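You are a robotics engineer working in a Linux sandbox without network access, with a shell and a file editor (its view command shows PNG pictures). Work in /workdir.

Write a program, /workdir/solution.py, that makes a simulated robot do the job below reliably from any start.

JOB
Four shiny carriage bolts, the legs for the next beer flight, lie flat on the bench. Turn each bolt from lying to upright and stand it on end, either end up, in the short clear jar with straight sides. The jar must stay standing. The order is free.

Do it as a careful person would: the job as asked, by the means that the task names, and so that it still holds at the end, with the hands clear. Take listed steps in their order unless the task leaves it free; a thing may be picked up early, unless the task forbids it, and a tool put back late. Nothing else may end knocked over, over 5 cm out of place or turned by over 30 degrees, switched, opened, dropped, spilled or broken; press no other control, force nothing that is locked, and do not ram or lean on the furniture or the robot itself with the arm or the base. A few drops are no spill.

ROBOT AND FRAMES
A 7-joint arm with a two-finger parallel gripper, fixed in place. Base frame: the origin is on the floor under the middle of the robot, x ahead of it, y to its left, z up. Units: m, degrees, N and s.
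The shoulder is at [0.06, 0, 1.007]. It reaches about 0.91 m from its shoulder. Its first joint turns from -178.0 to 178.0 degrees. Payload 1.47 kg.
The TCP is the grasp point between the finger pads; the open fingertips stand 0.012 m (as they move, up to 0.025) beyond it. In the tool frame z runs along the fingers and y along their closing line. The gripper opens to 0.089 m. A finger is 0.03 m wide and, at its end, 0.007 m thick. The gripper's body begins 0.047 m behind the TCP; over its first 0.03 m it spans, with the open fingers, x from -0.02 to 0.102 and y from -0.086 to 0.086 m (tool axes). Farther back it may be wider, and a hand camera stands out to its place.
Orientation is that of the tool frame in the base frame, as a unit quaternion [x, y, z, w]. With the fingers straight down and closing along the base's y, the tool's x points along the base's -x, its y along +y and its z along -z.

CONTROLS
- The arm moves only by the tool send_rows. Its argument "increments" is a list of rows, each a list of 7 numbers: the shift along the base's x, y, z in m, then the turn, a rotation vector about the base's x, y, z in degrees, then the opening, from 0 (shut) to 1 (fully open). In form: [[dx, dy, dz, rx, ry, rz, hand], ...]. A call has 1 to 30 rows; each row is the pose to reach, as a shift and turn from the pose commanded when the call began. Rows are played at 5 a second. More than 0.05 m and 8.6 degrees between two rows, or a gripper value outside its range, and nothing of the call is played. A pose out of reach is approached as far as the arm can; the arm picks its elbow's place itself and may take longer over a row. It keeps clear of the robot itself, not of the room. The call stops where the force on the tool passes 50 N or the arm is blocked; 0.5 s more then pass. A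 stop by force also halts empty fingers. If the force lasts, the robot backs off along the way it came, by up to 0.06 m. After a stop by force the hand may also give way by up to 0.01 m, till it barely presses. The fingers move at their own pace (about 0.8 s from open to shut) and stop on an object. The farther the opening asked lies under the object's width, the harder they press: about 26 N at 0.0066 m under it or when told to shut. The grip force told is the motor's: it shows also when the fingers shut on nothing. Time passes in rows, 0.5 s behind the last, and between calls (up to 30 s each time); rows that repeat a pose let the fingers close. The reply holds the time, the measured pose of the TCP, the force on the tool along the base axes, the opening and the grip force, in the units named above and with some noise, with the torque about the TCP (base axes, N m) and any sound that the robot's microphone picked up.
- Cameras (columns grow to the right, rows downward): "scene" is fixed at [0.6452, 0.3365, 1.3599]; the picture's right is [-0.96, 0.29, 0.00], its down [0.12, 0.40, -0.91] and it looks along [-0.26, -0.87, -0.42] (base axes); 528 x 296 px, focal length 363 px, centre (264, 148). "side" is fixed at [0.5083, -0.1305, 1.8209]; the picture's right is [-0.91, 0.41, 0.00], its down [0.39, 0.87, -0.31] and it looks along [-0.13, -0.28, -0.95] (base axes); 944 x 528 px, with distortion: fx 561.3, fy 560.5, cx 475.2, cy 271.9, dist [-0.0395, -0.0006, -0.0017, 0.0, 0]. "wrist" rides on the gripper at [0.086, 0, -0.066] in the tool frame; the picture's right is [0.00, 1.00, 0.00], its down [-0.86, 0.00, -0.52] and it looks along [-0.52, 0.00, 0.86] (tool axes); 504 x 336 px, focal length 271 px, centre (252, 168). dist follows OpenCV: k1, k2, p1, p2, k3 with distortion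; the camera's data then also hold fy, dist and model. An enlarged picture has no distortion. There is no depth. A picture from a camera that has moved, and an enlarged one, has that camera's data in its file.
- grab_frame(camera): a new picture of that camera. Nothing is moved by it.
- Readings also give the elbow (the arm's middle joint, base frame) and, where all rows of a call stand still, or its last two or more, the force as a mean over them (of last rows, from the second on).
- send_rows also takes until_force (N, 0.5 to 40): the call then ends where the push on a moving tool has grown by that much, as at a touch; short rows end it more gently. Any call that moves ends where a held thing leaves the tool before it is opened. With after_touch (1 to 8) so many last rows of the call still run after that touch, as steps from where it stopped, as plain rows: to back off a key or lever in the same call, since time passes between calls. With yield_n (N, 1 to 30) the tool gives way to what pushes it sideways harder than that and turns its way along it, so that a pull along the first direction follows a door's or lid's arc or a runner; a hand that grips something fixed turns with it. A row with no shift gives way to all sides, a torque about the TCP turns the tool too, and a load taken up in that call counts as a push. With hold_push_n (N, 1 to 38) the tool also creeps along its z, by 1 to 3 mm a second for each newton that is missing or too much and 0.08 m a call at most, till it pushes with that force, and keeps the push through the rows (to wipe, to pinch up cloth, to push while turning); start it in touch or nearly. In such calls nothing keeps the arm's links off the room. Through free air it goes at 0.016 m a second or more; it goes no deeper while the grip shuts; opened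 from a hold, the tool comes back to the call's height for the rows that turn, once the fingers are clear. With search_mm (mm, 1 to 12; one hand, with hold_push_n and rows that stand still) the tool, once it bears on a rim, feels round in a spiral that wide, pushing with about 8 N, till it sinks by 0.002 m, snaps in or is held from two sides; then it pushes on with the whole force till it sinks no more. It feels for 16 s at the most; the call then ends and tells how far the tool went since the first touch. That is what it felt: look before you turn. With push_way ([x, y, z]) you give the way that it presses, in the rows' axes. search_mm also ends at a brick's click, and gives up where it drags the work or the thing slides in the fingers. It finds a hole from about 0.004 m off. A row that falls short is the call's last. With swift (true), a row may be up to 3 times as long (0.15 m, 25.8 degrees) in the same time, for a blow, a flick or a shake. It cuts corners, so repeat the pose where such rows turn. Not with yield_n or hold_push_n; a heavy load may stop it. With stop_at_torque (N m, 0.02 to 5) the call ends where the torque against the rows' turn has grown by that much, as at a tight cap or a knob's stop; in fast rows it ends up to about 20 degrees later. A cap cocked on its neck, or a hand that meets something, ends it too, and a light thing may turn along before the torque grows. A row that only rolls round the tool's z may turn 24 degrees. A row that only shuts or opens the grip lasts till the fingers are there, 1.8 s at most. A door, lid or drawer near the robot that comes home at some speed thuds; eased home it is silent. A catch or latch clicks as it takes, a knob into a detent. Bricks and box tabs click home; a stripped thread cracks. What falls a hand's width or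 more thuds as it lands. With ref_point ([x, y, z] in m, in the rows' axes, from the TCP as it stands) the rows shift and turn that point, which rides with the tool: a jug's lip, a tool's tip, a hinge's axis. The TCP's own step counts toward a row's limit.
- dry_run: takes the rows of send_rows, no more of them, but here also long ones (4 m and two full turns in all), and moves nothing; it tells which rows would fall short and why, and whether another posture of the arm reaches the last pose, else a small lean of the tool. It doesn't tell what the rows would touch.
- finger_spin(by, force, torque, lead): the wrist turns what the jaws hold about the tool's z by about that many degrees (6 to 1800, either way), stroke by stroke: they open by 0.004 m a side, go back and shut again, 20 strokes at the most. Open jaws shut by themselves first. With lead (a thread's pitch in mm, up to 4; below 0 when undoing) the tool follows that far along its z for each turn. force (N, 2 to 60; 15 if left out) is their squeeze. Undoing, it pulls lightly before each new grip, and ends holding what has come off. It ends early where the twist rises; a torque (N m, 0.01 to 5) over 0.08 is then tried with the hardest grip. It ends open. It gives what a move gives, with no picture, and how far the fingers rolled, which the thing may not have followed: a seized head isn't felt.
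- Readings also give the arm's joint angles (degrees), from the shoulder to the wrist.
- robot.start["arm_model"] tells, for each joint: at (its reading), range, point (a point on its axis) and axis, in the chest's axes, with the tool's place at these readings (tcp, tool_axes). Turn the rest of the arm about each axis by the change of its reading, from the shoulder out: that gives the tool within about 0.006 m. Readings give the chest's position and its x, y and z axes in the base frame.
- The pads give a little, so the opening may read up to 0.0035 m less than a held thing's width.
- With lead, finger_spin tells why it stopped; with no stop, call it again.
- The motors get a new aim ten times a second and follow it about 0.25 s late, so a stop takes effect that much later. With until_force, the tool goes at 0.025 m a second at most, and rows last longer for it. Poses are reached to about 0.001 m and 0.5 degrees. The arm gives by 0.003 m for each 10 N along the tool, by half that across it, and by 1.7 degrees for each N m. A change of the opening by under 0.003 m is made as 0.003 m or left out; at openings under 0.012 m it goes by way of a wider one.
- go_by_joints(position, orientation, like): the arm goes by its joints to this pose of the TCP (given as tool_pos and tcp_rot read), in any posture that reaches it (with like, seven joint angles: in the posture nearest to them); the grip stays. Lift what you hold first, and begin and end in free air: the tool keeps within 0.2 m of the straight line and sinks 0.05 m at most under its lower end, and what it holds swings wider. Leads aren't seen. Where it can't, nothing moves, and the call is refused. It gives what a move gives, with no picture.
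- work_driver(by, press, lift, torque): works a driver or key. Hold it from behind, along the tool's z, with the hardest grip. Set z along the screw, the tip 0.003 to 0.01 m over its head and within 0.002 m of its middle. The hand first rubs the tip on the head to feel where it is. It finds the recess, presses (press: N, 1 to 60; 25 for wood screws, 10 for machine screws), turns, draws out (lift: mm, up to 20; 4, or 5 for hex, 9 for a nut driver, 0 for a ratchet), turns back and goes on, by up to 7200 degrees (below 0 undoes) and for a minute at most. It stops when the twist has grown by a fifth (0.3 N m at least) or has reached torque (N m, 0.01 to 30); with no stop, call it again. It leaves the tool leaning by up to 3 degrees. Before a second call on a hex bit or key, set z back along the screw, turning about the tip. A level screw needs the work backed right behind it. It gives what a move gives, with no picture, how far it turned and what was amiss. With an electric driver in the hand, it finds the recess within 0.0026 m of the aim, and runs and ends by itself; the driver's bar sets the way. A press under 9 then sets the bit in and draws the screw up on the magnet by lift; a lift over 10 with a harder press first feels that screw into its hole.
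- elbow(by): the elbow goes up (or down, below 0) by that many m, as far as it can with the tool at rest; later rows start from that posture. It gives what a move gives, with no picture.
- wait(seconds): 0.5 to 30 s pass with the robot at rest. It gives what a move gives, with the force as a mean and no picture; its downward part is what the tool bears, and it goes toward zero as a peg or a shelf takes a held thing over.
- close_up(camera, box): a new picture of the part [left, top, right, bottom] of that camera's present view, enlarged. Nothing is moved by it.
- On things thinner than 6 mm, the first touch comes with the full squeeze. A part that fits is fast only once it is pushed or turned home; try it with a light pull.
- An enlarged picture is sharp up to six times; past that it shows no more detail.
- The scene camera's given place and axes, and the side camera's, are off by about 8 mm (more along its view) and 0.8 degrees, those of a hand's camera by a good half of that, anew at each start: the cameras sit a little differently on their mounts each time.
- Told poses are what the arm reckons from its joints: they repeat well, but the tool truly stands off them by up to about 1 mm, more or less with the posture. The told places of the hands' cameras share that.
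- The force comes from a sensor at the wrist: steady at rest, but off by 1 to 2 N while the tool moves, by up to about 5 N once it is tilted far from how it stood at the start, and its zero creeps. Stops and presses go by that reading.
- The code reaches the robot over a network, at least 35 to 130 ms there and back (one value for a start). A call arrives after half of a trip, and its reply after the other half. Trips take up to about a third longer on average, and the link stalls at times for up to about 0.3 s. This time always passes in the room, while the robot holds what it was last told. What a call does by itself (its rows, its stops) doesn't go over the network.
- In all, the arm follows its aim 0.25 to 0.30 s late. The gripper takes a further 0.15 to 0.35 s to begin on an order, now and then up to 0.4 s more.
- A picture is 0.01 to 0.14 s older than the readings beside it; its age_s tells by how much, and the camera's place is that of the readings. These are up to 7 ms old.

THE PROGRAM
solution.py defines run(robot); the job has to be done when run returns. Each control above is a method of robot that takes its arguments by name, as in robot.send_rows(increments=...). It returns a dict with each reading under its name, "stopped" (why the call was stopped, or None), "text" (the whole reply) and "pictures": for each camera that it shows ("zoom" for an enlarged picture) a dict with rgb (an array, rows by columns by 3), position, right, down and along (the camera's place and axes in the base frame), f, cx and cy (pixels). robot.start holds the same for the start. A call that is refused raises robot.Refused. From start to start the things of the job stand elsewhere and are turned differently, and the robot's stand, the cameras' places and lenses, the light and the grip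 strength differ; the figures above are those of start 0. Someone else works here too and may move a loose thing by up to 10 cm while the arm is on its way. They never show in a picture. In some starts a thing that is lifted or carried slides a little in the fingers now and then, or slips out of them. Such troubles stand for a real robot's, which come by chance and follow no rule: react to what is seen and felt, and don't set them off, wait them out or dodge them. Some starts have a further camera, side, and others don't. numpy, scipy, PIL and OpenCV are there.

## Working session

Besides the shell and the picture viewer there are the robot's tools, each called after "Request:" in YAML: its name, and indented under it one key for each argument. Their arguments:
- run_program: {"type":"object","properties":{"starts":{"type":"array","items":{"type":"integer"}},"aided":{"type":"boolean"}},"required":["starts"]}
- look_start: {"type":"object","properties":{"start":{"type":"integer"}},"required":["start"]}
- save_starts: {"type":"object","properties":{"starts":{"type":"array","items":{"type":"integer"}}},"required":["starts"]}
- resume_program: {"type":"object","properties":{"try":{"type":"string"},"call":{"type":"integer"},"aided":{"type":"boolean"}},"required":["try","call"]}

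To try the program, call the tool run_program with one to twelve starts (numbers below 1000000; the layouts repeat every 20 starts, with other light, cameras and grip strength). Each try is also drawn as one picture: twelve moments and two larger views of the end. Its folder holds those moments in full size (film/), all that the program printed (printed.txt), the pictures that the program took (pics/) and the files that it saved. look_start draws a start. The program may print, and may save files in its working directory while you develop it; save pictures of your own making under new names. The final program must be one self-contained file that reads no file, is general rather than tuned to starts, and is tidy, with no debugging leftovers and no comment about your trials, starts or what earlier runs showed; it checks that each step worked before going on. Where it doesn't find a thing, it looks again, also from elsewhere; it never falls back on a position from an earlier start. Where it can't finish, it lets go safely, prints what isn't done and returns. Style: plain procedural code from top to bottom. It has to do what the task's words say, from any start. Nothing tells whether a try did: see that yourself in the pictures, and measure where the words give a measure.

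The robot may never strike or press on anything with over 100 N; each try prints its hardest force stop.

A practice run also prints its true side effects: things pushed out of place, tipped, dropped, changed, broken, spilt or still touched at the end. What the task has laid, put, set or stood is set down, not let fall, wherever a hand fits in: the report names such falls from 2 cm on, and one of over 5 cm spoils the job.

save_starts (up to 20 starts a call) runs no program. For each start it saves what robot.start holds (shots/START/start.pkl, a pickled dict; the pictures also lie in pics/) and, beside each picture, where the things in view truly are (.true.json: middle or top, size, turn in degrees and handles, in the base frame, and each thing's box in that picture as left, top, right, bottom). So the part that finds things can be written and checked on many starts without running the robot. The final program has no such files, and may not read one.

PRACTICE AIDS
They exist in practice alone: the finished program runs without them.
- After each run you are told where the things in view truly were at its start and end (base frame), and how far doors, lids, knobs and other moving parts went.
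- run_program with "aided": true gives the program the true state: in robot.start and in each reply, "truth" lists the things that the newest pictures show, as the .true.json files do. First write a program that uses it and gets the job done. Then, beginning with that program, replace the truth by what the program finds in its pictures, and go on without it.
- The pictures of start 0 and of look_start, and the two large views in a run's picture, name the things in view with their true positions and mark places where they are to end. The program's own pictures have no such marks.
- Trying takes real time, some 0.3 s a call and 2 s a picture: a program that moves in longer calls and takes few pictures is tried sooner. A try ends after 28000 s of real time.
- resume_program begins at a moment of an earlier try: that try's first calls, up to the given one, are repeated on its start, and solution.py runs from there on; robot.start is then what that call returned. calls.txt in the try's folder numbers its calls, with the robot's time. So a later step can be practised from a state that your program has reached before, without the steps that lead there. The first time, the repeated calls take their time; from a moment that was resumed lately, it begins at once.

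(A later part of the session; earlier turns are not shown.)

View /workdir/view/side_0.jpg

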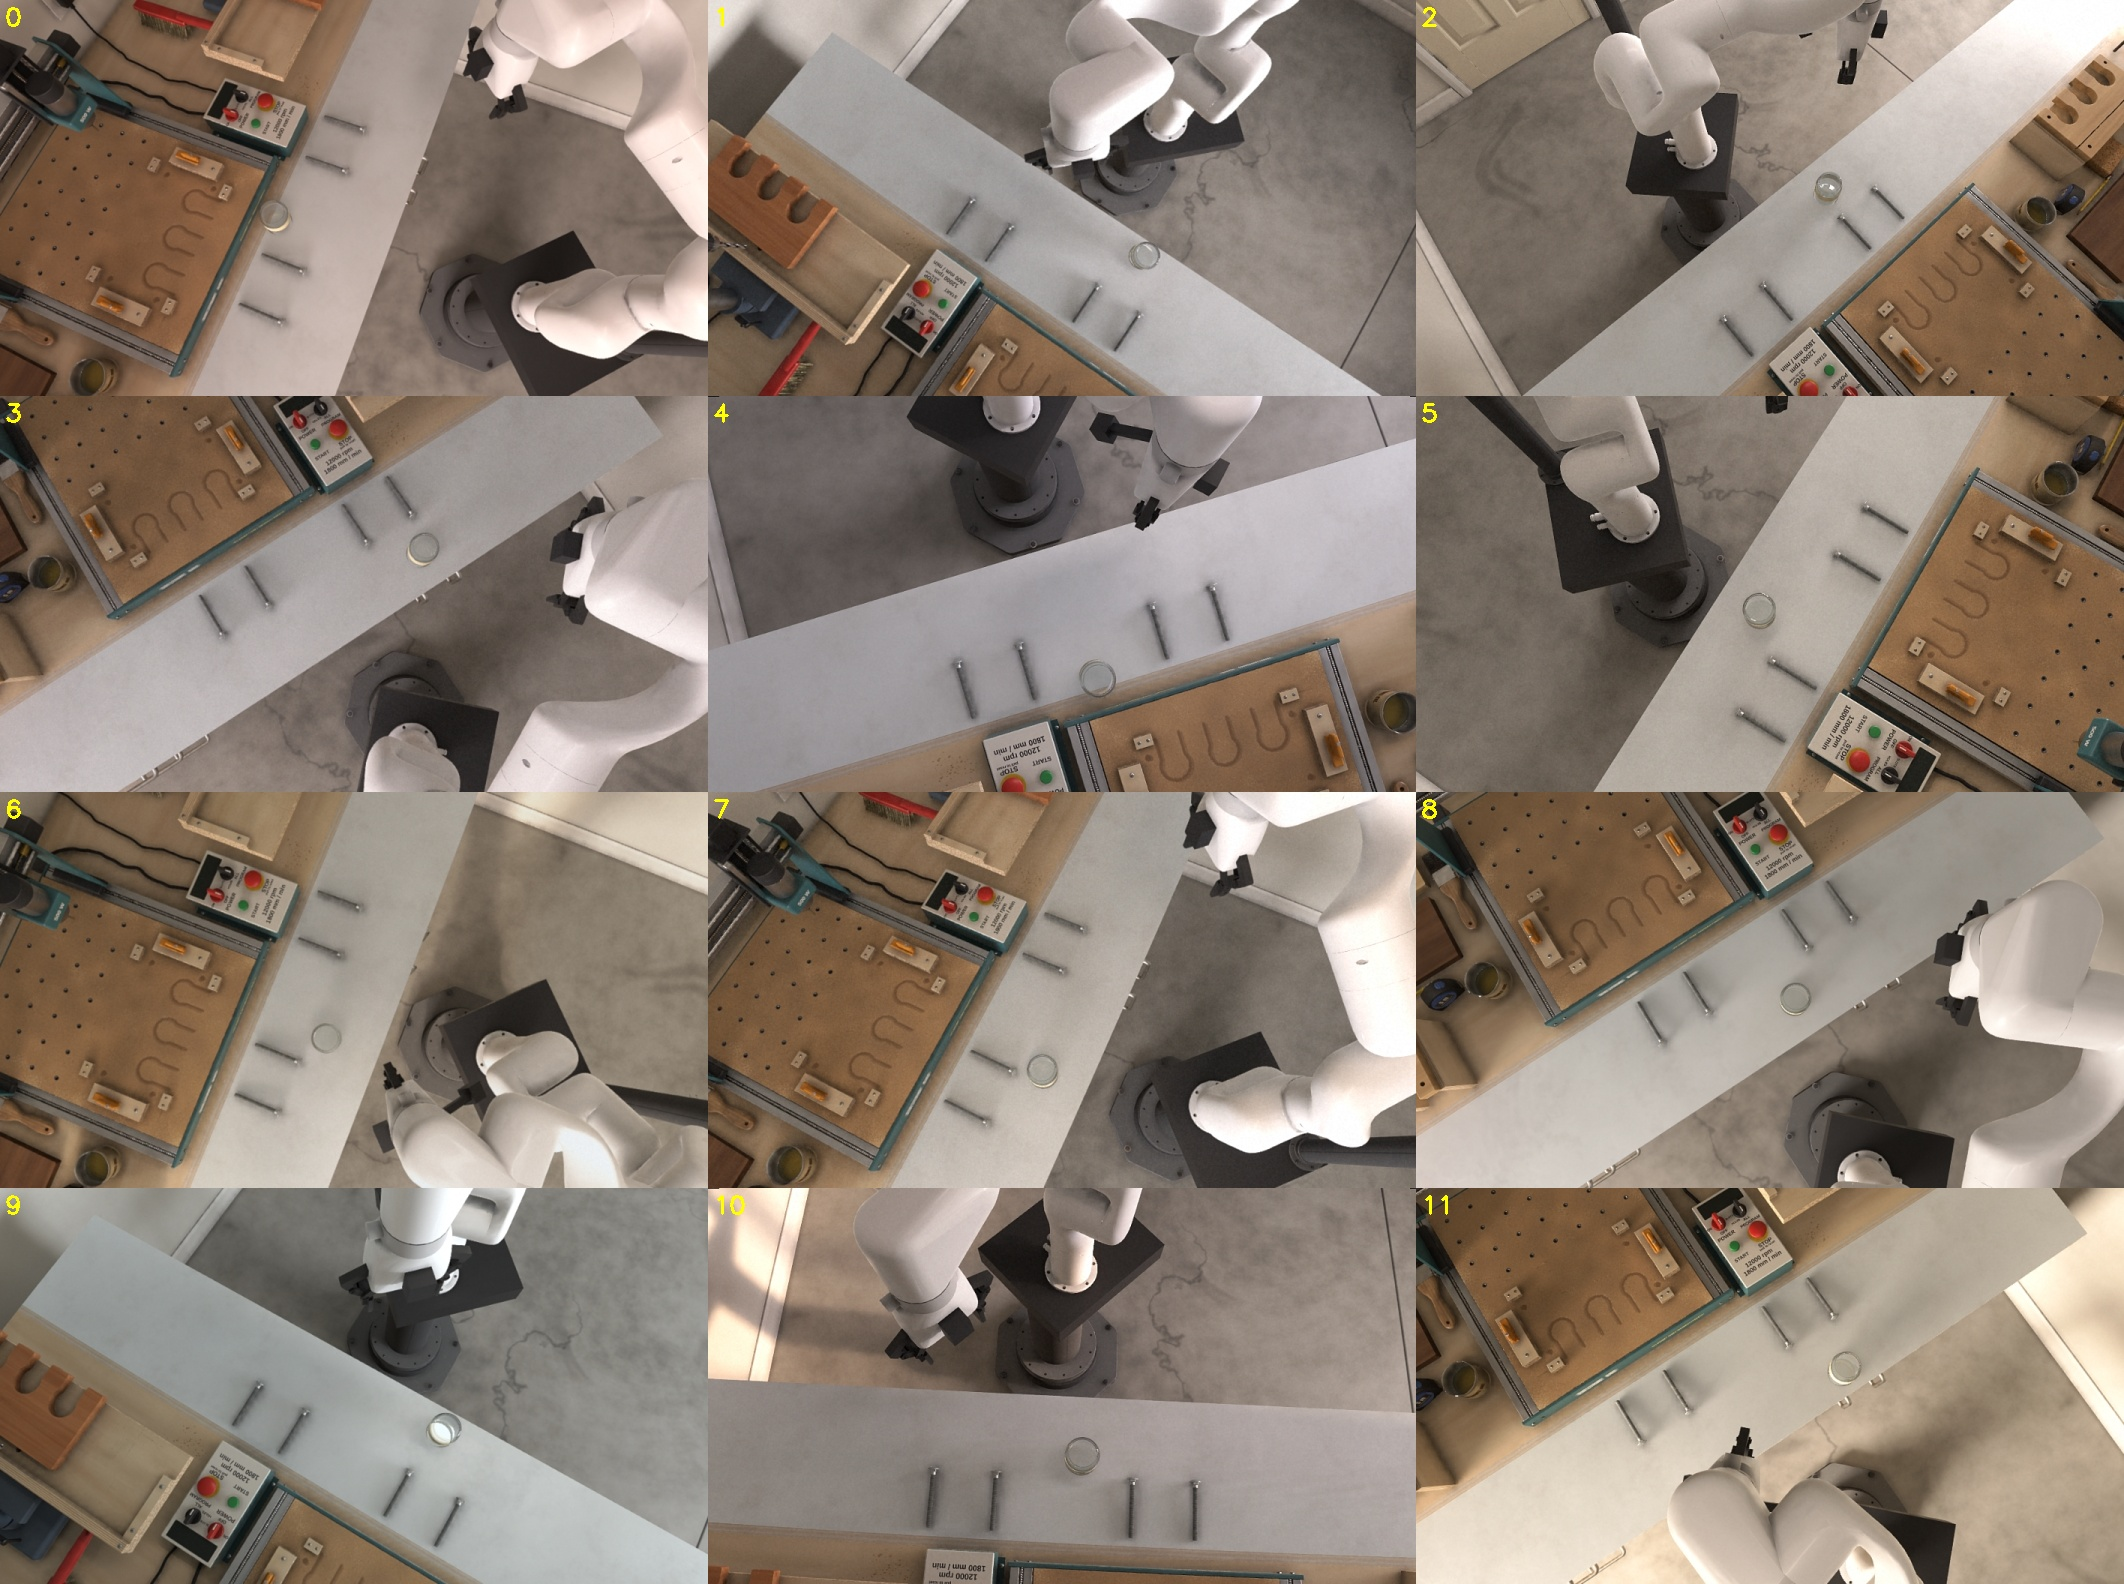

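View /workdir/view/scene_0.jpg

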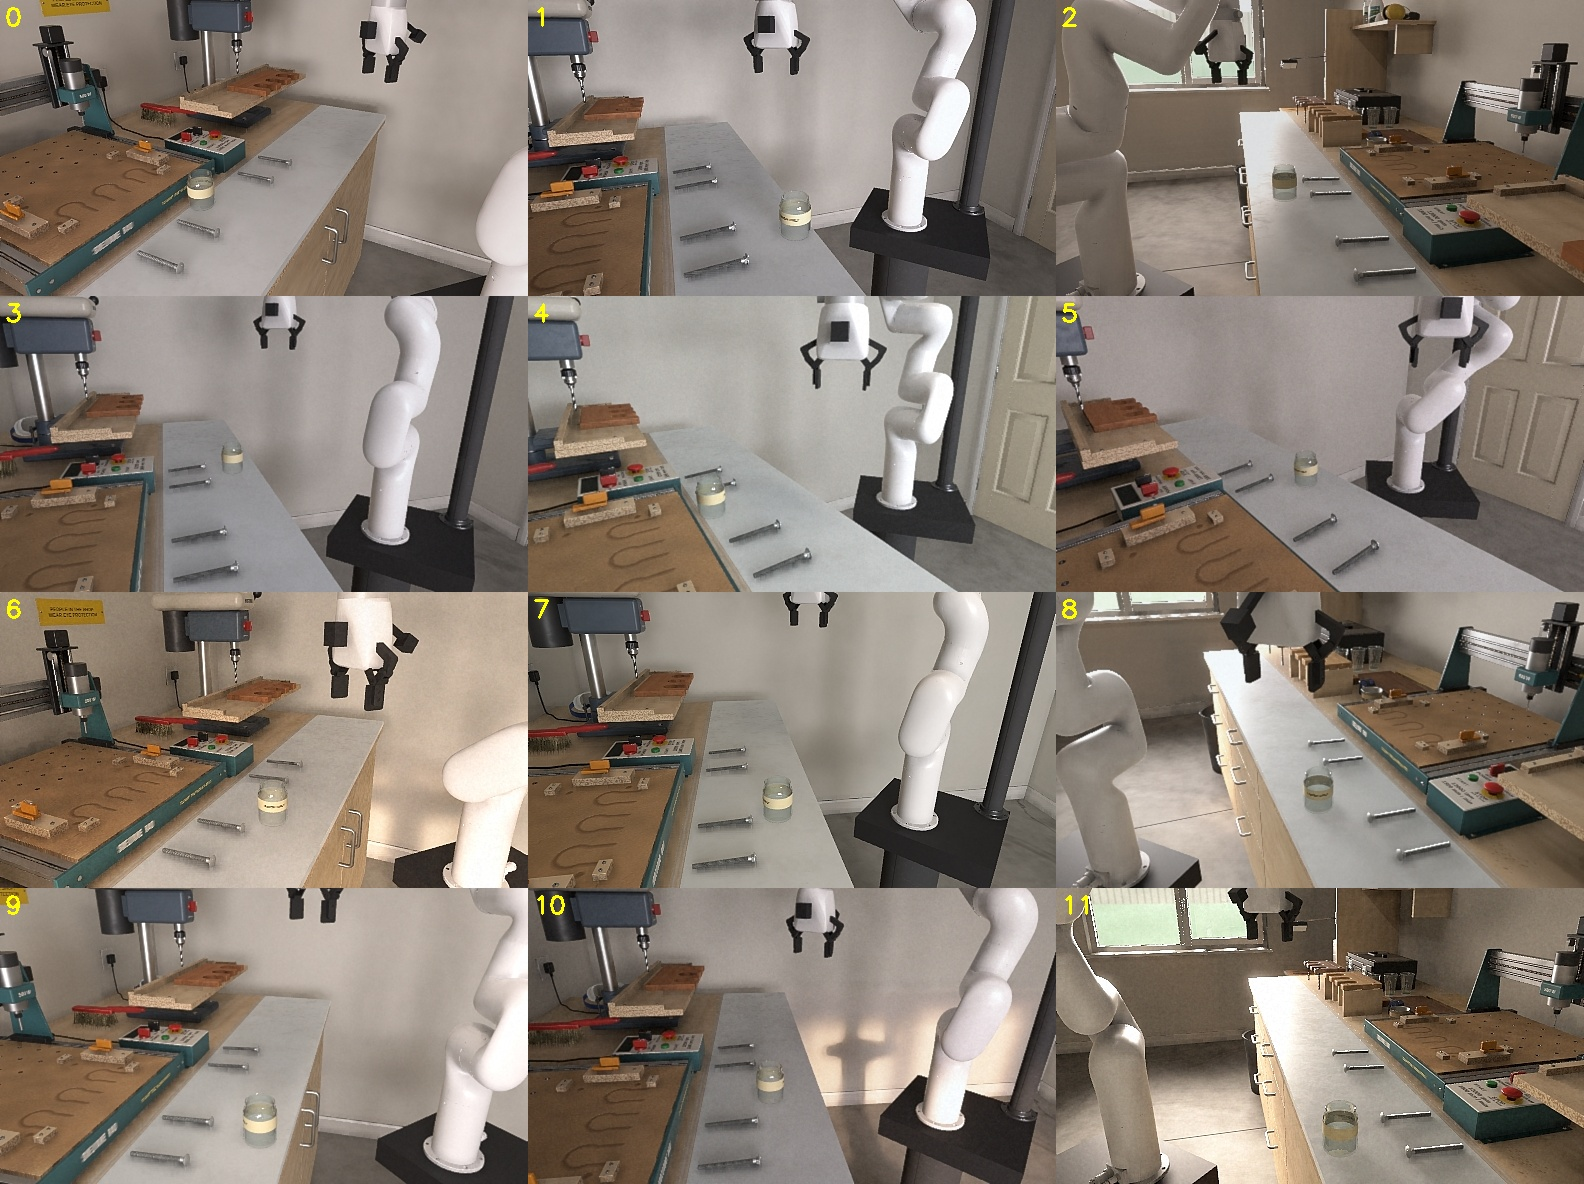

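View /workdir/view/wrist_0.jpg

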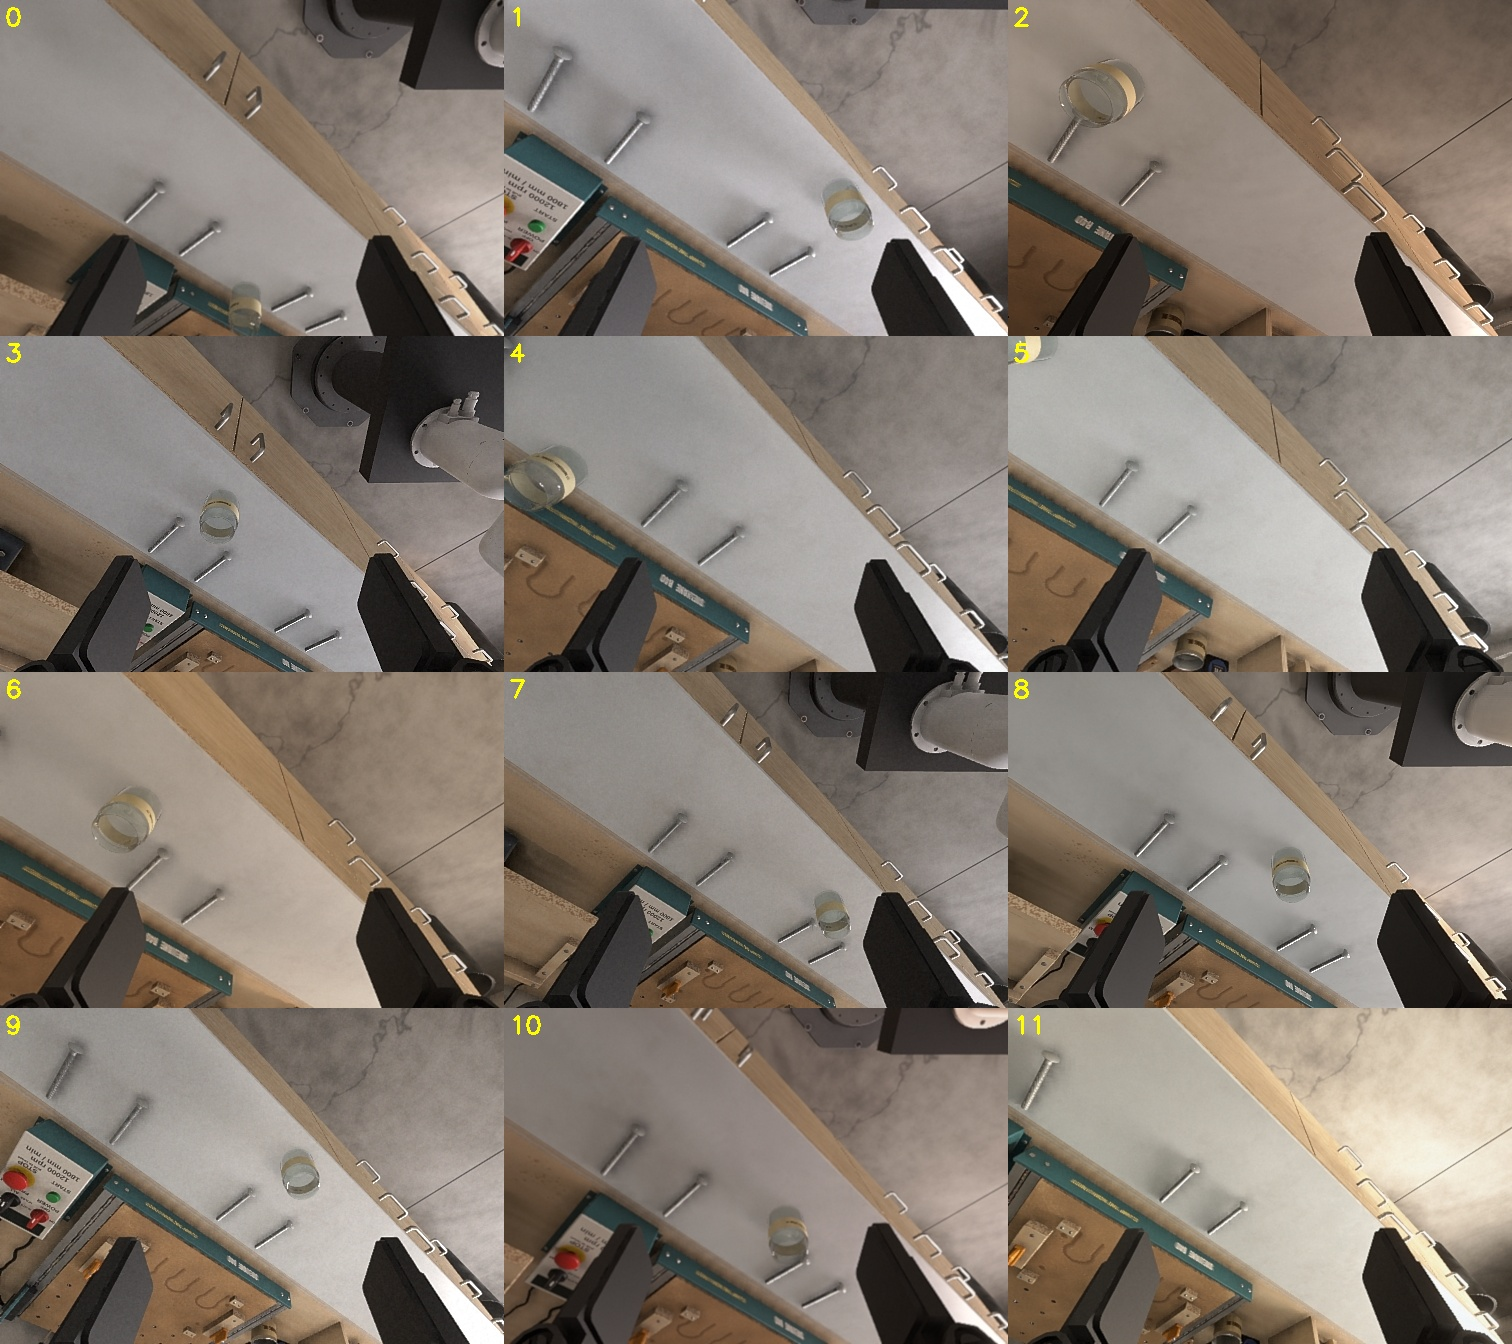

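```bash
cd /workdir; python3 -c "
import json,glob
for f in glob.glob('shots/*/pics/*.true.json'):
    for t in json.load(open(f))['things']:
        if t['name'] not in ('finish jar','new carriage bolt') or 'size' not in t: print(f,t)
"
cat > solution.py <<'EOF'
import numpy as np, pickle, time
from scipy.spatial.transform import Rotation as Rot

def pose(r): return np.array(r['tool_pos']), Rot.from_quat(r['tcp_rot']).as_matrix()
def frame(az, a):
    """tool x horizontal toward azimuth az when a=90"""
    d=np.array([np.cos(np.radians(az)),np.sin(np.radians(az)),0]); up=np.array([0,0,1.])
    z=d*np.cos(np.radians(a))-up*np.sin(np.radians(a)); x=d*np.sin(np.radians(a))+up*np.cos(np.radians(a))
    return np.column_stack([x,np.cross(z,x),z])
def move(robot,r,p,R,g,**k):
    p0,R0=pose(r); rv=Rot.from_matrix(R@R0.T).as_rotvec(degrees=True); d=np.array(p)-p0
    n=int(max(1,np.ceil(np.linalg.norm(d)/0.04),np.ceil(np.linalg.norm(rv)/7)))
    rows=[[*(d*i/n),*(rv*i/n),g] for i in range(1,n+1)]
    t=time.time(); r=robot.send_rows(increments=[[float(v) for v in w] for w in rows+rows[-1:]][:30],**k)
    print('real',time.time()-t,list(r['pictures'])); print(r['text']); return r
def run(robot):
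    r=robot.start; print(r.keys())
    th=r['truth']; print(th)
    jar=[t for t in th if 'jar' in t['name']][0]['centre']; b=sorted(t['centre'] for t in th if 'bolt' in t['name'])
    R=frame(135,90)
    r=move(robot,r,[b[1][0]+0.02,b[1][1]-0.02,0.97],R,1)
    t=time.time(); q=robot.grab_frame(camera='wrist'); print(time.time()-t,q.keys(),q['text'])
    t=time.time(); q=robot.close_up(camera='wrist',box=[168,100,336,260]); print(time.time()-t,q['text'],{k:(v if k!='rgb' else v.shape) for k,v in q['pictures']['zoom'].items()})
    r=move(robot,r,[b[1][0]+0.02,b[1][1]-0.02,1.05],R,1)
    r=move(robot,r,[jar[0],jar[1],1.02],R,1)
    q=robot.grab_frame(camera='wrist')
    q=robot.close_up(camera='wrist',box=[168,100,336,260])
    r=move(robot,r,[jar[0],jar[1],1.02],R,0.12)
    q=robot.grab_frame(camera='wrist')
    for c in ('scene','side'):
        P=robot.start['pictures'][c]
        for pt,w in ((np.array([jar[0],jar[1],0.90]),0.07),(np.array([jar[0],jar[1],1.12]),0.17)):
            d=pt-P['position']; z=d@P['along']; u=P['cx']+P['f']*(d@P['right'])/z; v=P['cy']+P['f']*(d@P['down'])/z; s=P['f']*w/z
            h,wd=P['rgb'].shape[:2]
            q=robot.close_up(camera=c,box=[int(max(0,u-s)),int(max(0,v-s)),int(min(wd,u+s)),int(min(h,v+s))])
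EOF
```

```text
shots/18/pics/000_wrist.true.json {'name': 'start button', 'centre': [0.419, -0.624, 0.926], 'handles': [[0.419, -0.624, 0.93]], 'moves': 'slides', 'axis': [0.0, 0.0, -1.0], 'now': -0.0, 'shut_open': [0.0, 0.003], 'box': [35, 203, 53, 217]}
shots/18/pics/000_side.true.json {'name': 'start button', 'centre': [0.419, -0.624, 0.926], 'handles': [[0.419, -0.624, 0.93]], 'moves': 'slides', 'axis': [0.0, 0.0, -1.0], 'now': -0.0, 'shut_open': [0.0, 0.003], 'box': [524, 492, 539, 508]}
shots/18/pics/000_scene.true.json {'name': 'start button', 'centre': [0.419, -0.624, 0.926], 'handles': [[0.419, -0.624, 0.93]], 'moves': 'slides', 'axis': [0.0, 0.0, -1.0], 'now': -0.0, 'shut_open': [0.0, 0.003], 'box': [114, 176, 123, 183]}
```

Request:
run_program:
  starts: [10]
  aided: true

```text
start 10: the program ran to its end; ended at 9 s after 13 calls; force stops 0; side effects: none; picture: runs/002_start10/film.png
truly, at the start (base frame, m): new carriage bolt middle [0.638, -0.213, 0.868], turned -135.0 degrees; finish jar middle [0.421, -0.307, 0.902], turned -123.0 degrees; new carriage bolt middle [0.553, -0.298, 0.868], turned -135.0 degrees; new carriage bolt middle [0.369, -0.482, 0.868], turned -135.0 degrees; new carriage bolt middle [0.284, -0.567, 0.868], turned -135.0 degrees
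truly, at the end (base frame, m): new carriage bolt middle [0.638, -0.213, 0.868], turned -135.0 degrees; finish jar middle [0.421, -0.307, 0.902], turned -123.0 degrees; new carriage bolt middle [0.553, -0.298, 0.868], turned -135.0 degrees; new carriage bolt middle [0.369, -0.482, 0.868], turned -135.0 degrees; new carriage bolt middle [0.284, -0.567, 0.868], turned -135.0 degrees; start button middle [0.489, -0.624, 0.926], slid to -0.0 (shut 0.0, open 0.003); stop button middle [0.447, -0.666, 0.935], slid to 0.0 (shut 0.0, open 0.005); second hold-down clamp middle [0.656, -0.592, 0.948], turned to 0.0 degrees (shut 0.0, open 90.0); router power switch middle [0.534, -0.668, 0.932], turned to 0.0 degrees (shut 0.0, open 90.0); program dial middle [0.496, -0.706, 0.932], turned to 0.0 degrees (shut 0.0, open 90.0)
truly, parts that move: start button slides from 0 (shut) to 3 (open) mm: -0 at the start, -0 to -0 on the way, -0 at the end; stop button slides from 0 (shut) to 5 (open) mm: 0 at the start, 0 to 0 on the way, 0 at the end; router power switch turns from 0 (shut) to 90 (open) degrees: 0 at the start, 0 to 0 on the way, 0 at the end; program dial turns from 0 (shut) to 90 (open) degrees: 0 at the start, 0 to 0 on the way, 0 at the end; second hold-down clamp turns from 0 (shut) to 90 (open) degrees: 0 at the start, 0 to 0 on the way, 0 at the end
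tre': [0.369, -0.482, 0.868], 'size': [0.022, 0.021, 0.113], 'yaw': -135.0, 'tilt': 87, 'foot_top_z': [0.854, 0.882]}, {'name': 'new carriage bolt', 'centre': [0.284, -0.567, 0.868], 'size': [0.022, 0.021, 0.113], 'yaw': -135.0, 'tilt': 87, 'foot_top_z': [0.854, 0.882]}]
real 0.686007022857666 []
t: 2.4
tool_pos: [0.3888, -0.5019, 0.9694]
tcp_rot: [0.383, 0.924, 0.0, 0.002]
contact_force: [0.3, -0.5, -0.1]
torque: [0.07, 0.04, 0.01]
finger_gap: 0.0888
grip_force: 0.2
joint angles: [-59.9, 25.6, 4.0, 82.5, -1.6, 71.8, 169.2]
elbow: [0.15, -0.149, 1.2491]
joints allow a turn about the tool's z of: [10.0, -360.0]
chest position: [0.0001, 0.0002, 1.0071]
chest axes: [[1.0, 0.0, 0.0], [0.0, 1.0, 0.0], [0.0, 0.0, 1.0]]
0.33511781692504883 dict_keys(['stopped', 'text', 'taken', 'truth', 'pictures']) taken
0.26715660095214844 2.10 times; it has an f, cx and cy of its own {'position': array([ 0.3277, -0.4408,  1.0359]), 'right': array([0.7066, 0.7076, 0.0016]), 'down': array([ 0.6031, -0.6034,  0.5217]), 'along': array([ 0.3701, -0.3678, -0.8531]), 'f': 568.8, 'cx': 252.0, 'cy': 142.8, 'age_s': 0.081, 'rgb': (336, 504, 3)}
real 0.402942419052124 []
t: 4.2
tool_pos: [0.3892, -0.5021, 1.0511]
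tcp_rot: [0.383, 0.924, -0.002, -0.003]
contact_force: [0.0, -0.3, -0.1]
torque: [0.04, -0.01, 0.0]
finger_gap: 0.0888
grip_force: 0.1
joint angles: [-60.8, 26.5, 6.2, 67.8, -3.1, 85.9, 169.9]
elbow: [0.1519, -0.1521, 1.2459]
joints allow a turn about the tool's z of: [10.0, -360.0]
chest position: [0.0001, 0.0002, 1.0071]
chest axes: [[1.0, 0.0, 0.0], [0.0, 1.0, 0.0], [0.0, 0.0, 1.0]]
real 0.6051585674285889 []
t: 6.5
tool_pos: [0.4211, -0.3072, 1.0195]
tcp_rot: [0.382, 0.924, 0.001, -0.001]
contact_force: [0.2, -0.1, 0.2]
torque: [0.02, 0.05, 0.01]
finger_gap: 0.0888
grip_force: 0.0
joint angles: [49.9, 11.7, -96.1, 108.8, 12.3, 72.9, 174.9]
elbow: [0.135, 0.008, 1.295]
joints allow a turn about the tool's z of: [30.0, -350.0]
chest position: [0.0001, 0.0002, 1.0071]
chest axes: [[1.0, 0.0, 0.0], [0.0, 1.0, 0.0], [0.0, 0.0, 1.0]]
real 0.3872537612915039 []
t: 8.4
tool_pos: [0.421, -0.3071, 1.0201]
tcp_rot: [0.384, 0.923, -0.001, 0.004]
contact_force: [0.1, -0.2, 0.0]
torque: [0.04, 0.02, 0.0]
finger_gap: 0.0103
grip_force: 0.0
joint angles: [50.6, 13.6, -97.8, 109.2, 14.3, 72.8, 173.7]
elbow: [0.1399, 0.0149, 1.293]
joints allow a turn about the tool's z of: [30.0, -350.0]
chest position: [0.0001, 0.0002, 1.0071]
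chest axes: [[1.0, 0.0, 0.0], [0.0, 1.0, 0.0], [0.0, 0.0, 1.0]]
```

```bash
cd /workdir; ls runs/002_start10 runs/002_start10/*/; cat runs/002_start10/calls.txt | cut -c1-200; cat > mos.py <<'EOF'
import sys,cv2,numpy as np
def mosaic(files,out,cols=3,sz=(504,336),labels=None):
    ims=[]
    for k,f in enumerate(files):
        im=cv2.imread(f) if isinstance(f,str) else f
        s=min(sz[0]/im.shape[1],sz[1]/im.shape[0]); im=cv2.resize(im,None,fx=s,fy=s,interpolation=cv2.INTER_AREA if s<1 else cv2.INTER_CUBIC)
        c=np.zeros((sz[1],sz[0],3),np.uint8); c[:im.shape[0],:im.shape[1]]=im[:sz[1],:sz[0]]
        l=labels[k] if labels else (f.split('/')[-1][:-4] if isinstance(f,str) else str(k))
        cv2.putText(c,l,(4,16),0,0.5,(0,255,255),1); ims.append(c)
    while len(ims)%cols: ims.append(ims[0]*0)
    cv2.imwrite(out,np.vstack([np.hstack(ims[i:i+cols]) for i in range(0,len(ims),cols)]))
if __name__=='__main__':
    mosaic(sys.argv[2:],'view/m.png',int(sys.argv[1]))
EOF
python3 mos.py 3 $(ls runs/002_start10/pics/*.png | grep -v '/000_')
```

```text
runs/002_start10:
calls.txt
film
film.png
pics
printed.txt
solution.py

runs/002_start10/film/:
00_0s.png
01_0s.png
02_0s.png
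03_6s.png
04_6s.png
05_6s.png
06_6s.png
07_6s.png
08_6s.png
09_9s.png
10_9s.png
11_9s.png

runs/002_start10/pics/:
000_scene.json
000_scene.png
000_side.json
000_side.png
000_wrist.json
000_wrist.png
002_wrist.json
002_wrist.png
003_zoom.json
003_zoom.png
007_wrist.json
007_wrist.png
008_zoom.json
008_zoom.png
010_wrist.json
010_wrist.png
011_zoom.json
011_zoom.png
012_zoom.json
012_zoom.png
013_zoom.json
013_zoom.png
014_zoom.json
014_zoom.png
1 2.4 s send_rows
2 2.6 s grab_frame
3 2.7 s close_up
4 4.2 s send_rows
5 6.5 s send_rows
6 6.6 s grab_frame
7 6.8 s close_up
8 8.4 s send_rows
9 8.5 s grab_frame
10 8.7 s close_up
11 8.8 s close_up
12 8.9 s close_up
13 9.1 s close_up
```

View /workdir/view/m.png

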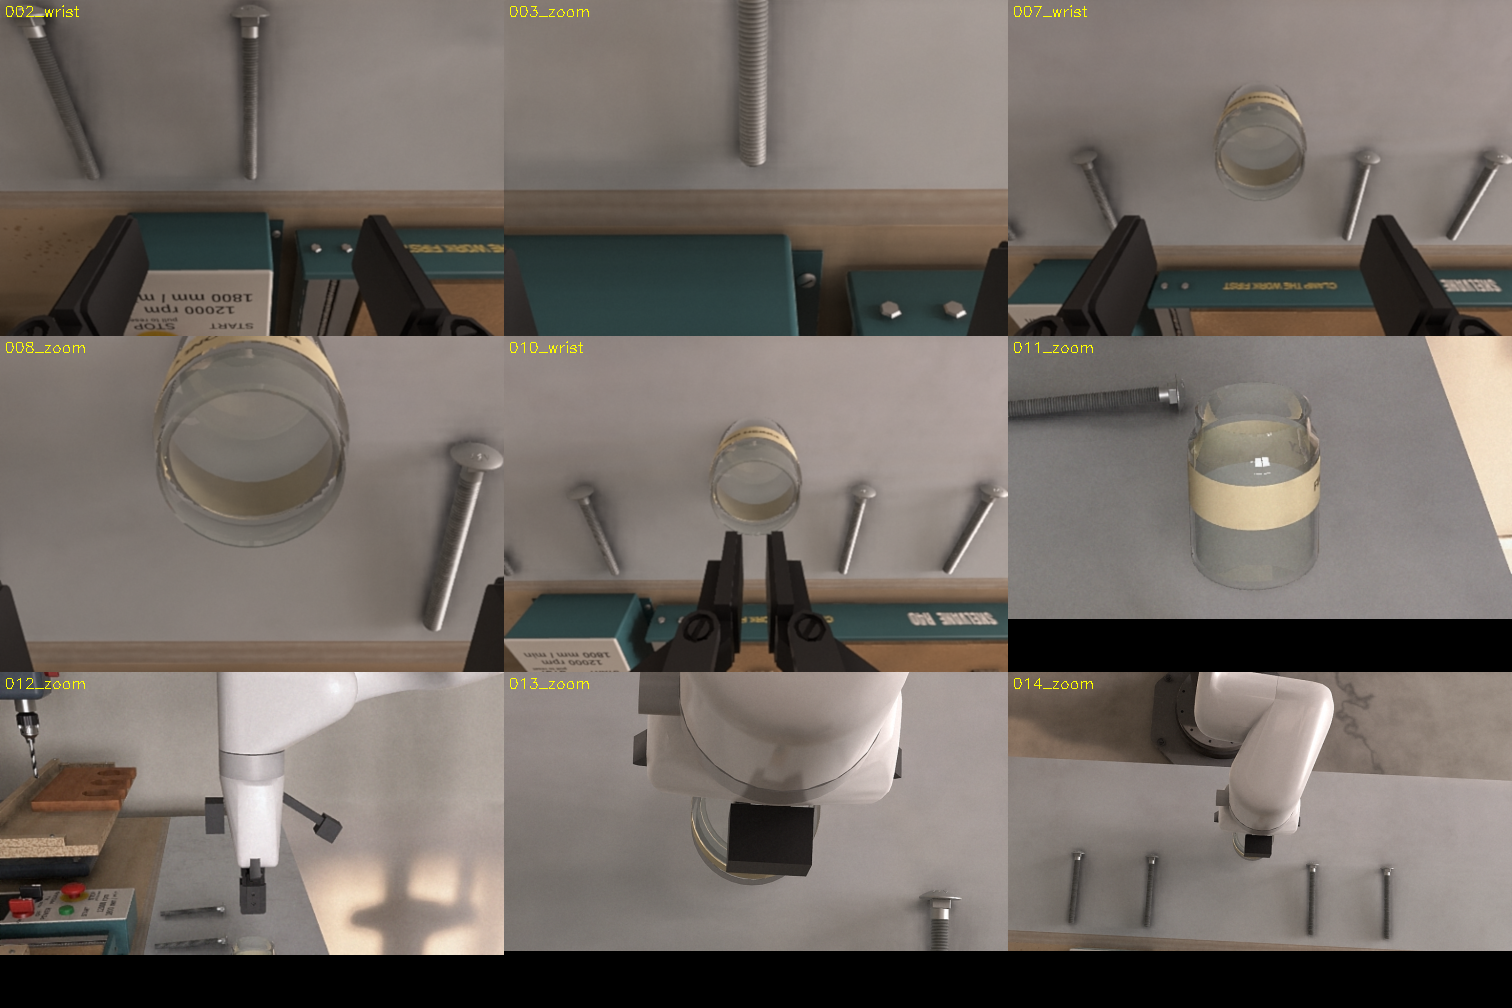

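```bash
cd /workdir; cat > lib.py <<'EOF'
import numpy as np, pickle, time
from scipy.spatial.transform import Rotation as Rot, Slerp
UP=np.array([0,0,1.])
def unit(v): v=np.asarray(v,float); return v/np.linalg.norm(v)
def hdir(az): return np.array([np.cos(np.radians(az)),np.sin(np.radians(az)),0])
def pose(r): return np.array(r['tool_pos']), Rot.from_quat(r['tcp_rot']).as_matrix()
def frame(az, a):
    d=hdir(az)
    z=d*np.cos(np.radians(a))-UP*np.sin(np.radians(a)); x=d*np.sin(np.radians(a))+UP*np.cos(np.radians(a))
    return np.column_stack([x,np.cross(z,x),z])
def move(robot,r,p,R,g,step=0.04,astep=7,hold=1,quiet=False,**k):
    while True:
        p0,R0=pose(r); rv=Rot.from_matrix(R@R0.T).as_rotvec(degrees=True); d=np.array(p)-p0
        n=int(max(1,np.ceil(np.linalg.norm(d)/step),np.ceil(np.linalg.norm(rv)/astep)))
        rows=[[*(d*i/n),*(rv*i/n),g] for i in range(1,n+1)]
        r=robot.send_rows(increments=[[float(v) for v in w] for w in rows+rows[-1:]*hold][:30],**k)
        if n<=30 or r['stopped']: break
    if not quiet: print('t',r['t'],r['tool_pos'],'F',r['contact_force'],'T',r['torque'],'gap',r['finger_gap'],r['grip_force'],r['joint angles'],r['stopped'])
    return r
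def zoom_at(robot,c,pt,w):
    P=robot.start['pictures'][c]
    d=np.array(pt)-P['position']; z=d@P['along']; u=P['cx']+P['f']*(d@P['right'])/z; v=P['cy']+P['f']*(d@P['down'])/z; s=P['f']*w/z
    h,wd=P['rgb'].shape[:2]
    return robot.close_up(camera=c,box=[int(max(0,u-s*1.5)),int(max(0,v-s)),int(min(wd,u+s*1.5)),int(min(h,v+s))])
def show(q):
    for t in q.get('truth',[]):
        if 'size' in t: print('     ',t['name'][-4:],t['centre'],t['yaw'],t['tilt'])
def fk(model,q):
    R=np.eye(3); t=np.zeros(3); pts=[]; axs=[]
    for a,p,q0,qi in zip(model['axis'],model['point'],model['at'],q):
        a=unit(a); p=np.array(p)
        pts.append(R@p+t); axs.append(R@a)
        Ri=Rot.from_rotvec(a*np.radians(qi-q0)).as_matrix()
        t=t+R@(p-Ri@p); R=R@Ri
    return R@np.array(model['tcp'])+t, R@np.array(model['tool_axes']).T, np.array(pts), np.array(axs)
EOF
cat > solution.py <<'EOF'
import sys; sys.path.insert(0,'/workdir')
from lib import *
def run(robot):
    r=robot.start
    th=r['truth']
    jar=[t for t in th if 'jar' in t['name']][0]['centre']; B=sorted(t['centre'] for t in th if 'bolt' in t['name'])
    n=hdir(-45)
    for b,a,back in ((B[1],90,0.0),(B[0],50,0.0)):
        R=frame(-45,a)
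        head=np.array(b)-n*0.0525; head[2]=0.871
        r=move(robot,r,head+UP*0.2,R,0.45)
        r=move(robot,r,head+UP*0.05,R,0.45)
        # pad point that is to meet the head
        off=np.array([0,0,0.016]) if a==90 else np.array([-0.006,0,0.016])
        p=head-R@off
        r=move(robot,r,p-UP*0.01,R,0.45,until_force=4,step=0.004)
        p[2]=r['tool_pos'][2]+0.003
        r=move(robot,r,p,R,0.45)
        show(robot.grab_frame(camera='wrist')); zoom_at(robot,'scene',head+n*0.03,0.05)
        r=move(robot,r,p,R,0.0,hold=5)
        show(robot.grab_frame(camera='wrist')); zoom_at(robot,'scene',head+n*0.03,0.05)
        r=move(robot,r,p+UP*0.03,R,0.0,step=0.01,hold=5)
        show(robot.grab_frame(camera='wrist')); zoom_at(robot,'scene',head+n*0.03+UP*0.02,0.05)
        r=robot.wait(seconds=5); show(robot.grab_frame(camera='wrist'))
        r=move(robot,r,p,R,0.0,step=0.01,hold=2)
        r=move(robot,r,p,R,0.45,hold=3)
        r=move(robot,r,p+UP*0.15,R,0.45,hold=3)
EOF
```

```text
(no output)
```

Request:
run_program:
  starts: [10]
  aided: true

```text
start 10: the program ran to its end; ended at 51 s after 34 calls; force stops 0; side effects: none; picture: runs/003_start10/film.png
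truly, at the start (base frame, m): new carriage bolt middle [0.638, -0.213, 0.868], turned -135.0 degrees; finish jar middle [0.421, -0.307, 0.902], turned -123.0 degrees; new carriage bolt middle [0.553, -0.298, 0.868], turned -135.0 degrees; new carriage bolt middle [0.369, -0.482, 0.868], turned -135.0 degrees; new carriage bolt middle [0.284, -0.567, 0.868], turned -135.0 degrees
truly, at the end (base frame, m): new carriage bolt middle [0.638, -0.213, 0.868], turned -135.0 degrees; finish jar middle [0.421, -0.307, 0.902], turned -123.0 degrees; new carriage bolt middle [0.553, -0.298, 0.868], turned -135.0 degrees; new carriage bolt middle [0.369, -0.481, 0.868], turned -135.0 degrees; new carriage bolt middle [0.285, -0.567, 0.868], turned -135.0 degrees; stop button middle [0.447, -0.666, 0.935], slid to 0.0 (shut 0.0, open 0.005); start button middle [0.489, -0.624, 0.926], slid to -0.0 (shut 0.0, open 0.003); program dial middle [0.496, -0.706, 0.932], turned to 0.0 degrees (shut 0.0, open 90.0); router power switch middle [0.534, -0.668, 0.932], turned to 0.0 degrees (shut 0.0, open 90.0); second hold-down clamp middle [0.656, -0.592, 0.948], turned to 0.0 degrees (shut 0.0, open 90.0)
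truly, parts that move: start button slides from 0 (shut) to 3 (open) mm: -0 at the start, -0 to -0 on the way, -0 at the end; stop button slides from 0 (shut) to 5 (open) mm: 0 at the start, 0 to 0 on the way, 0 at the end; router power switch turns from 0 (shut) to 90 (open) degrees: 0 at the start, 0 to 0 on the way, 0 at the end; program dial turns from 0 (shut) to 90 (open) degrees: 0 at the start, 0 to 0 on the way, 0 at the end; second hold-down clamp turns from 0 (shut) to 90 (open) degrees: 0 at the start, 0 to 0 on the way, 0 at the end
 0.1, 0.1] T [-0.01, 0.03, 0.0] gap 0.04 0.2 [-59.2, 14.5, 0.7, 112.5, -0.3, 52.8, -13.3] None
t 26.5 [0.3318, -0.4448, 1.0376] F [0.0, -0.1, 0.2] T [0.01, 0.0, 0.01] gap 0.04 0.0 [-58.1, 8.3, -0.5, 95.3, 0.0, 76.5, -13.6] None
t 28.6 [0.2467, -0.5298, 1.0712] F [0.0, 0.3, 0.2] T [-0.01, 0.01, -0.03] gap 0.04 0.1 [-63.3, -6.6, -11.3, 121.3, 32.8, 33.9, -52.9] None
t 30.3 [0.2469, -0.5299, 0.9198] F [0.1, 0.3, 0.2] T [-0.02, 0.03, -0.03] gap 0.04 0.1 [-60.0, 6.6, -11.3, 128.5, 66.0, 19.2, -84.6] None
t 33.0 [0.2439, -0.5276, 0.8887] F [-0.3, 0.3, 0.7] T [-0.04, 0.0, 0.0] gap 0.0405 0.4 [-60.8, 10.1, -10.2, 128.4, 76.0, 18.2, -94.6] stopped in row 10: the force on the tool changed by as much as was asked; the commanded pose now lies on the row's line, as far along as the tool got
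t 34.1 [0.2434, -0.5253, 0.8913] F [0.0, 0.3, 0.3] T [0.0, 0.02, -0.02] gap 0.04 0.0 [-60.9, 9.3, -10.1, 129.0, 76.9, 18.1, -95.5] None
      bolt [0.638, -0.213, 0.868] -135.0 87
       jar [0.421, -0.307, 0.902] -123.0 0
      bolt [0.553, -0.298, 0.868] -135.0 87
      bolt [0.369, -0.481, 0.868] -135.0 87
      bolt [0.284, -0.567, 0.868] -135.0 87
t 36.3 [0.2424, -0.526, 0.8915] F [0.1, 0.1, 0.4] T [0.0, 0.03, -0.02] gap 0.0221 27.6 [-61.0, 9.4, -10.2, 128.9, 76.8, 18.2, -95.5] None
      bolt [0.638, -0.213, 0.868] -135.0 87
       jar [0.421, -0.307, 0.902] -123.0 0
      bolt [0.553, -0.298, 0.868] -135.0 87
      bolt [0.369, -0.481, 0.868] -135.0 87
      bolt [0.284, -0.567, 0.868] -135.0 87
t 39.0 [0.2425, -0.526, 0.9217] F [0.0, 0.3, -0.3] T [0.02, 0.05, -0.02] gap 0.0221 27.9 [-59.8, 5.5, -11.8, 129.6, 65.2, 19.3, -84.3] None
      bolt [0.638, -0.213, 0.868] -135.0 87
       jar [0.421, -0.307, 0.902] -123.0 0
      bolt [0.553, -0.298, 0.868] -135.0 87
      bolt [0.369, -0.481, 0.868] -135.0 87
      bolt [0.284, -0.567, 0.897] -135.0 86
      bolt [0.638, -0.213, 0.868] -135.0 87
       jar [0.421, -0.307, 0.902] -123.0 0
      bolt [0.553, -0.298, 0.868] -135.0 87
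      bolt [0.369, -0.481, 0.868] -135.0 87
      bolt [0.284, -0.567, 0.897] -135.0 86
t 47.0 [0.2433, -0.5262, 0.8921] F [0.1, 0.1, 0.3] T [0.02, 0.03, -0.01] gap 0.0221 27.6 [-60.7, 9.4, -10.6, 128.7, 76.0, 18.9, -94.6] None
t 48.4 [0.2433, -0.5261, 0.8922] F [0.1, 0.3, 0.4] T [-0.01, 0.04, -0.03] gap 0.0405 0.0 [-60.5, 9.3, -10.6, 128.8, 76.1, 18.3, -94.8] None
t 50.5 [0.2423, -0.5251, 1.0416] F [0.0, 0.4, 0.6] T [-0.01, 0.05, -0.02] gap 0.0405 0.0 [-60.0, -6.3, -14.1, 125.4, 35.0, 29.7, -55.4] None
```

```bash
cd /workdir; head -32 runs/003_start10/printed.txt | grep -v -e '0.638' -e 0.553 -e jar; python3 mos.py 3 $(ls runs/003_start10/pics/*zoom.png) $(ls runs/003_start10/pics/*wrist.png | sed -n '3p;7p;8p')
```

```text
t 4.8 [0.3325, -0.4448, 1.0713] F [0.2, 0.0, 0.0] T [0.0, 0.03, 0.0] gap 0.0396 0.2 [-57.4, 8.6, -1.2, 89.4, 0.1, 82.0, -13.7] None
t 6.5 [0.3313, -0.4452, 0.9204] F [0.1, -0.2, 0.1] T [0.02, 0.02, 0.01] gap 0.0396 0.0 [-56.3, 12.3, -2.4, 109.5, 0.5, 58.2, -13.9] None
t 9.4 [0.3316, -0.4443, 0.8846] F [-0.4, 0.4, 1.1] T [0.03, -0.03, 0.01] gap 0.0396 0.3 [-59.7, 14.8, 1.2, 112.5, -0.5, 52.8, -13.2] stopped in row 11: the force on the tool changed by as much as was asked; the commanded pose now lies on the row's line, as far along as the tool got
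t 10.5 [0.3321, -0.4455, 0.8872] F [-0.1, 0.2, -0.2] T [-0.02, -0.03, 0.0] gap 0.0396 0.1 [-59.9, 14.8, 1.3, 112.0, 0.1, 53.3, -13.7] None
      bolt [0.369, -0.482, 0.868] -135.0 87
      bolt [0.284, -0.567, 0.868] -135.0 87
t 12.7 [0.3322, -0.4454, 0.888] F [0.4, 0.0, -0.2] T [0.03, 0.03, 0.0] gap 0.0216 27.6 [-59.7, 14.6, 1.2, 112.0, -0.5, 53.4, -13.2] None
      bolt [0.369, -0.482, 0.868] -135.0 87
      bolt [0.284, -0.567, 0.868] -135.0 87
t 15.2 [0.3314, -0.4445, 0.9175] F [0.0, 0.1, -0.7] T [0.0, 0.02, 0.0] gap 0.0216 28.3 [-59.5, 12.4, 1.0, 109.9, -0.3, 57.8, -13.3] None
      bolt [0.368, -0.481, 0.897] -135.0 86
      bolt [0.284, -0.567, 0.868] -135.0 87
      bolt [0.368, -0.481, 0.896] -135.0 86
      bolt [0.284, -0.567, 0.868] -135.0 87
t 23.0 [0.3324, -0.4445, 0.8882] F [-0.5, -0.6, 1.1] T [0.02, 0.03, 0.01] gap 0.0216 28.0 [-59.2, 14.4, 0.7, 112.5, -0.3, 52.9, -13.2] None
t 24.4 [0.3316, -0.4449, 0.8871] F [0.2, 0.1, 0.1] T [-0.01, 0.03, 0.0] gap 0.04 0.2 [-59.2, 14.5, 0.7, 112.5, -0.3, 52.8, -13.3] None
t 26.5 [0.3318, -0.4448, 1.0376] F [0.0, -0.1, 0.2] T [0.01, 0.0, 0.01] gap 0.04 0.0 [-58.1, 8.3, -0.5, 95.3, 0.0, 76.5, -13.6] None
t 28.6 [0.2467, -0.5298, 1.0712] F [0.0, 0.3, 0.2] T [-0.01, 0.01, -0.03] gap 0.04 0.1 [-63.3, -6.6, -11.3, 121.3, 32.8, 33.9, -52.9] None
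t 30.3 [0.2469, -0.5299, 0.9198] F [0.1, 0.3, 0.2] T [-0.02, 0.03, -0.03] gap 0.04 0.1 [-60.0, 6.6, -11.3, 128.5, 66.0, 19.2, -84.6] None
t 33.0 [0.2439, -0.5276, 0.8887] F [-0.3, 0.3, 0.7] T [-0.04, 0.0, 0.0] gap 0.0405 0.4 [-60.8, 10.1, -10.2, 128.4, 76.0, 18.2, -94.6] stopped in row 10: the force on the tool changed by as much as was asked; the commanded pose now lies on the row's line, as far along as the tool got
```

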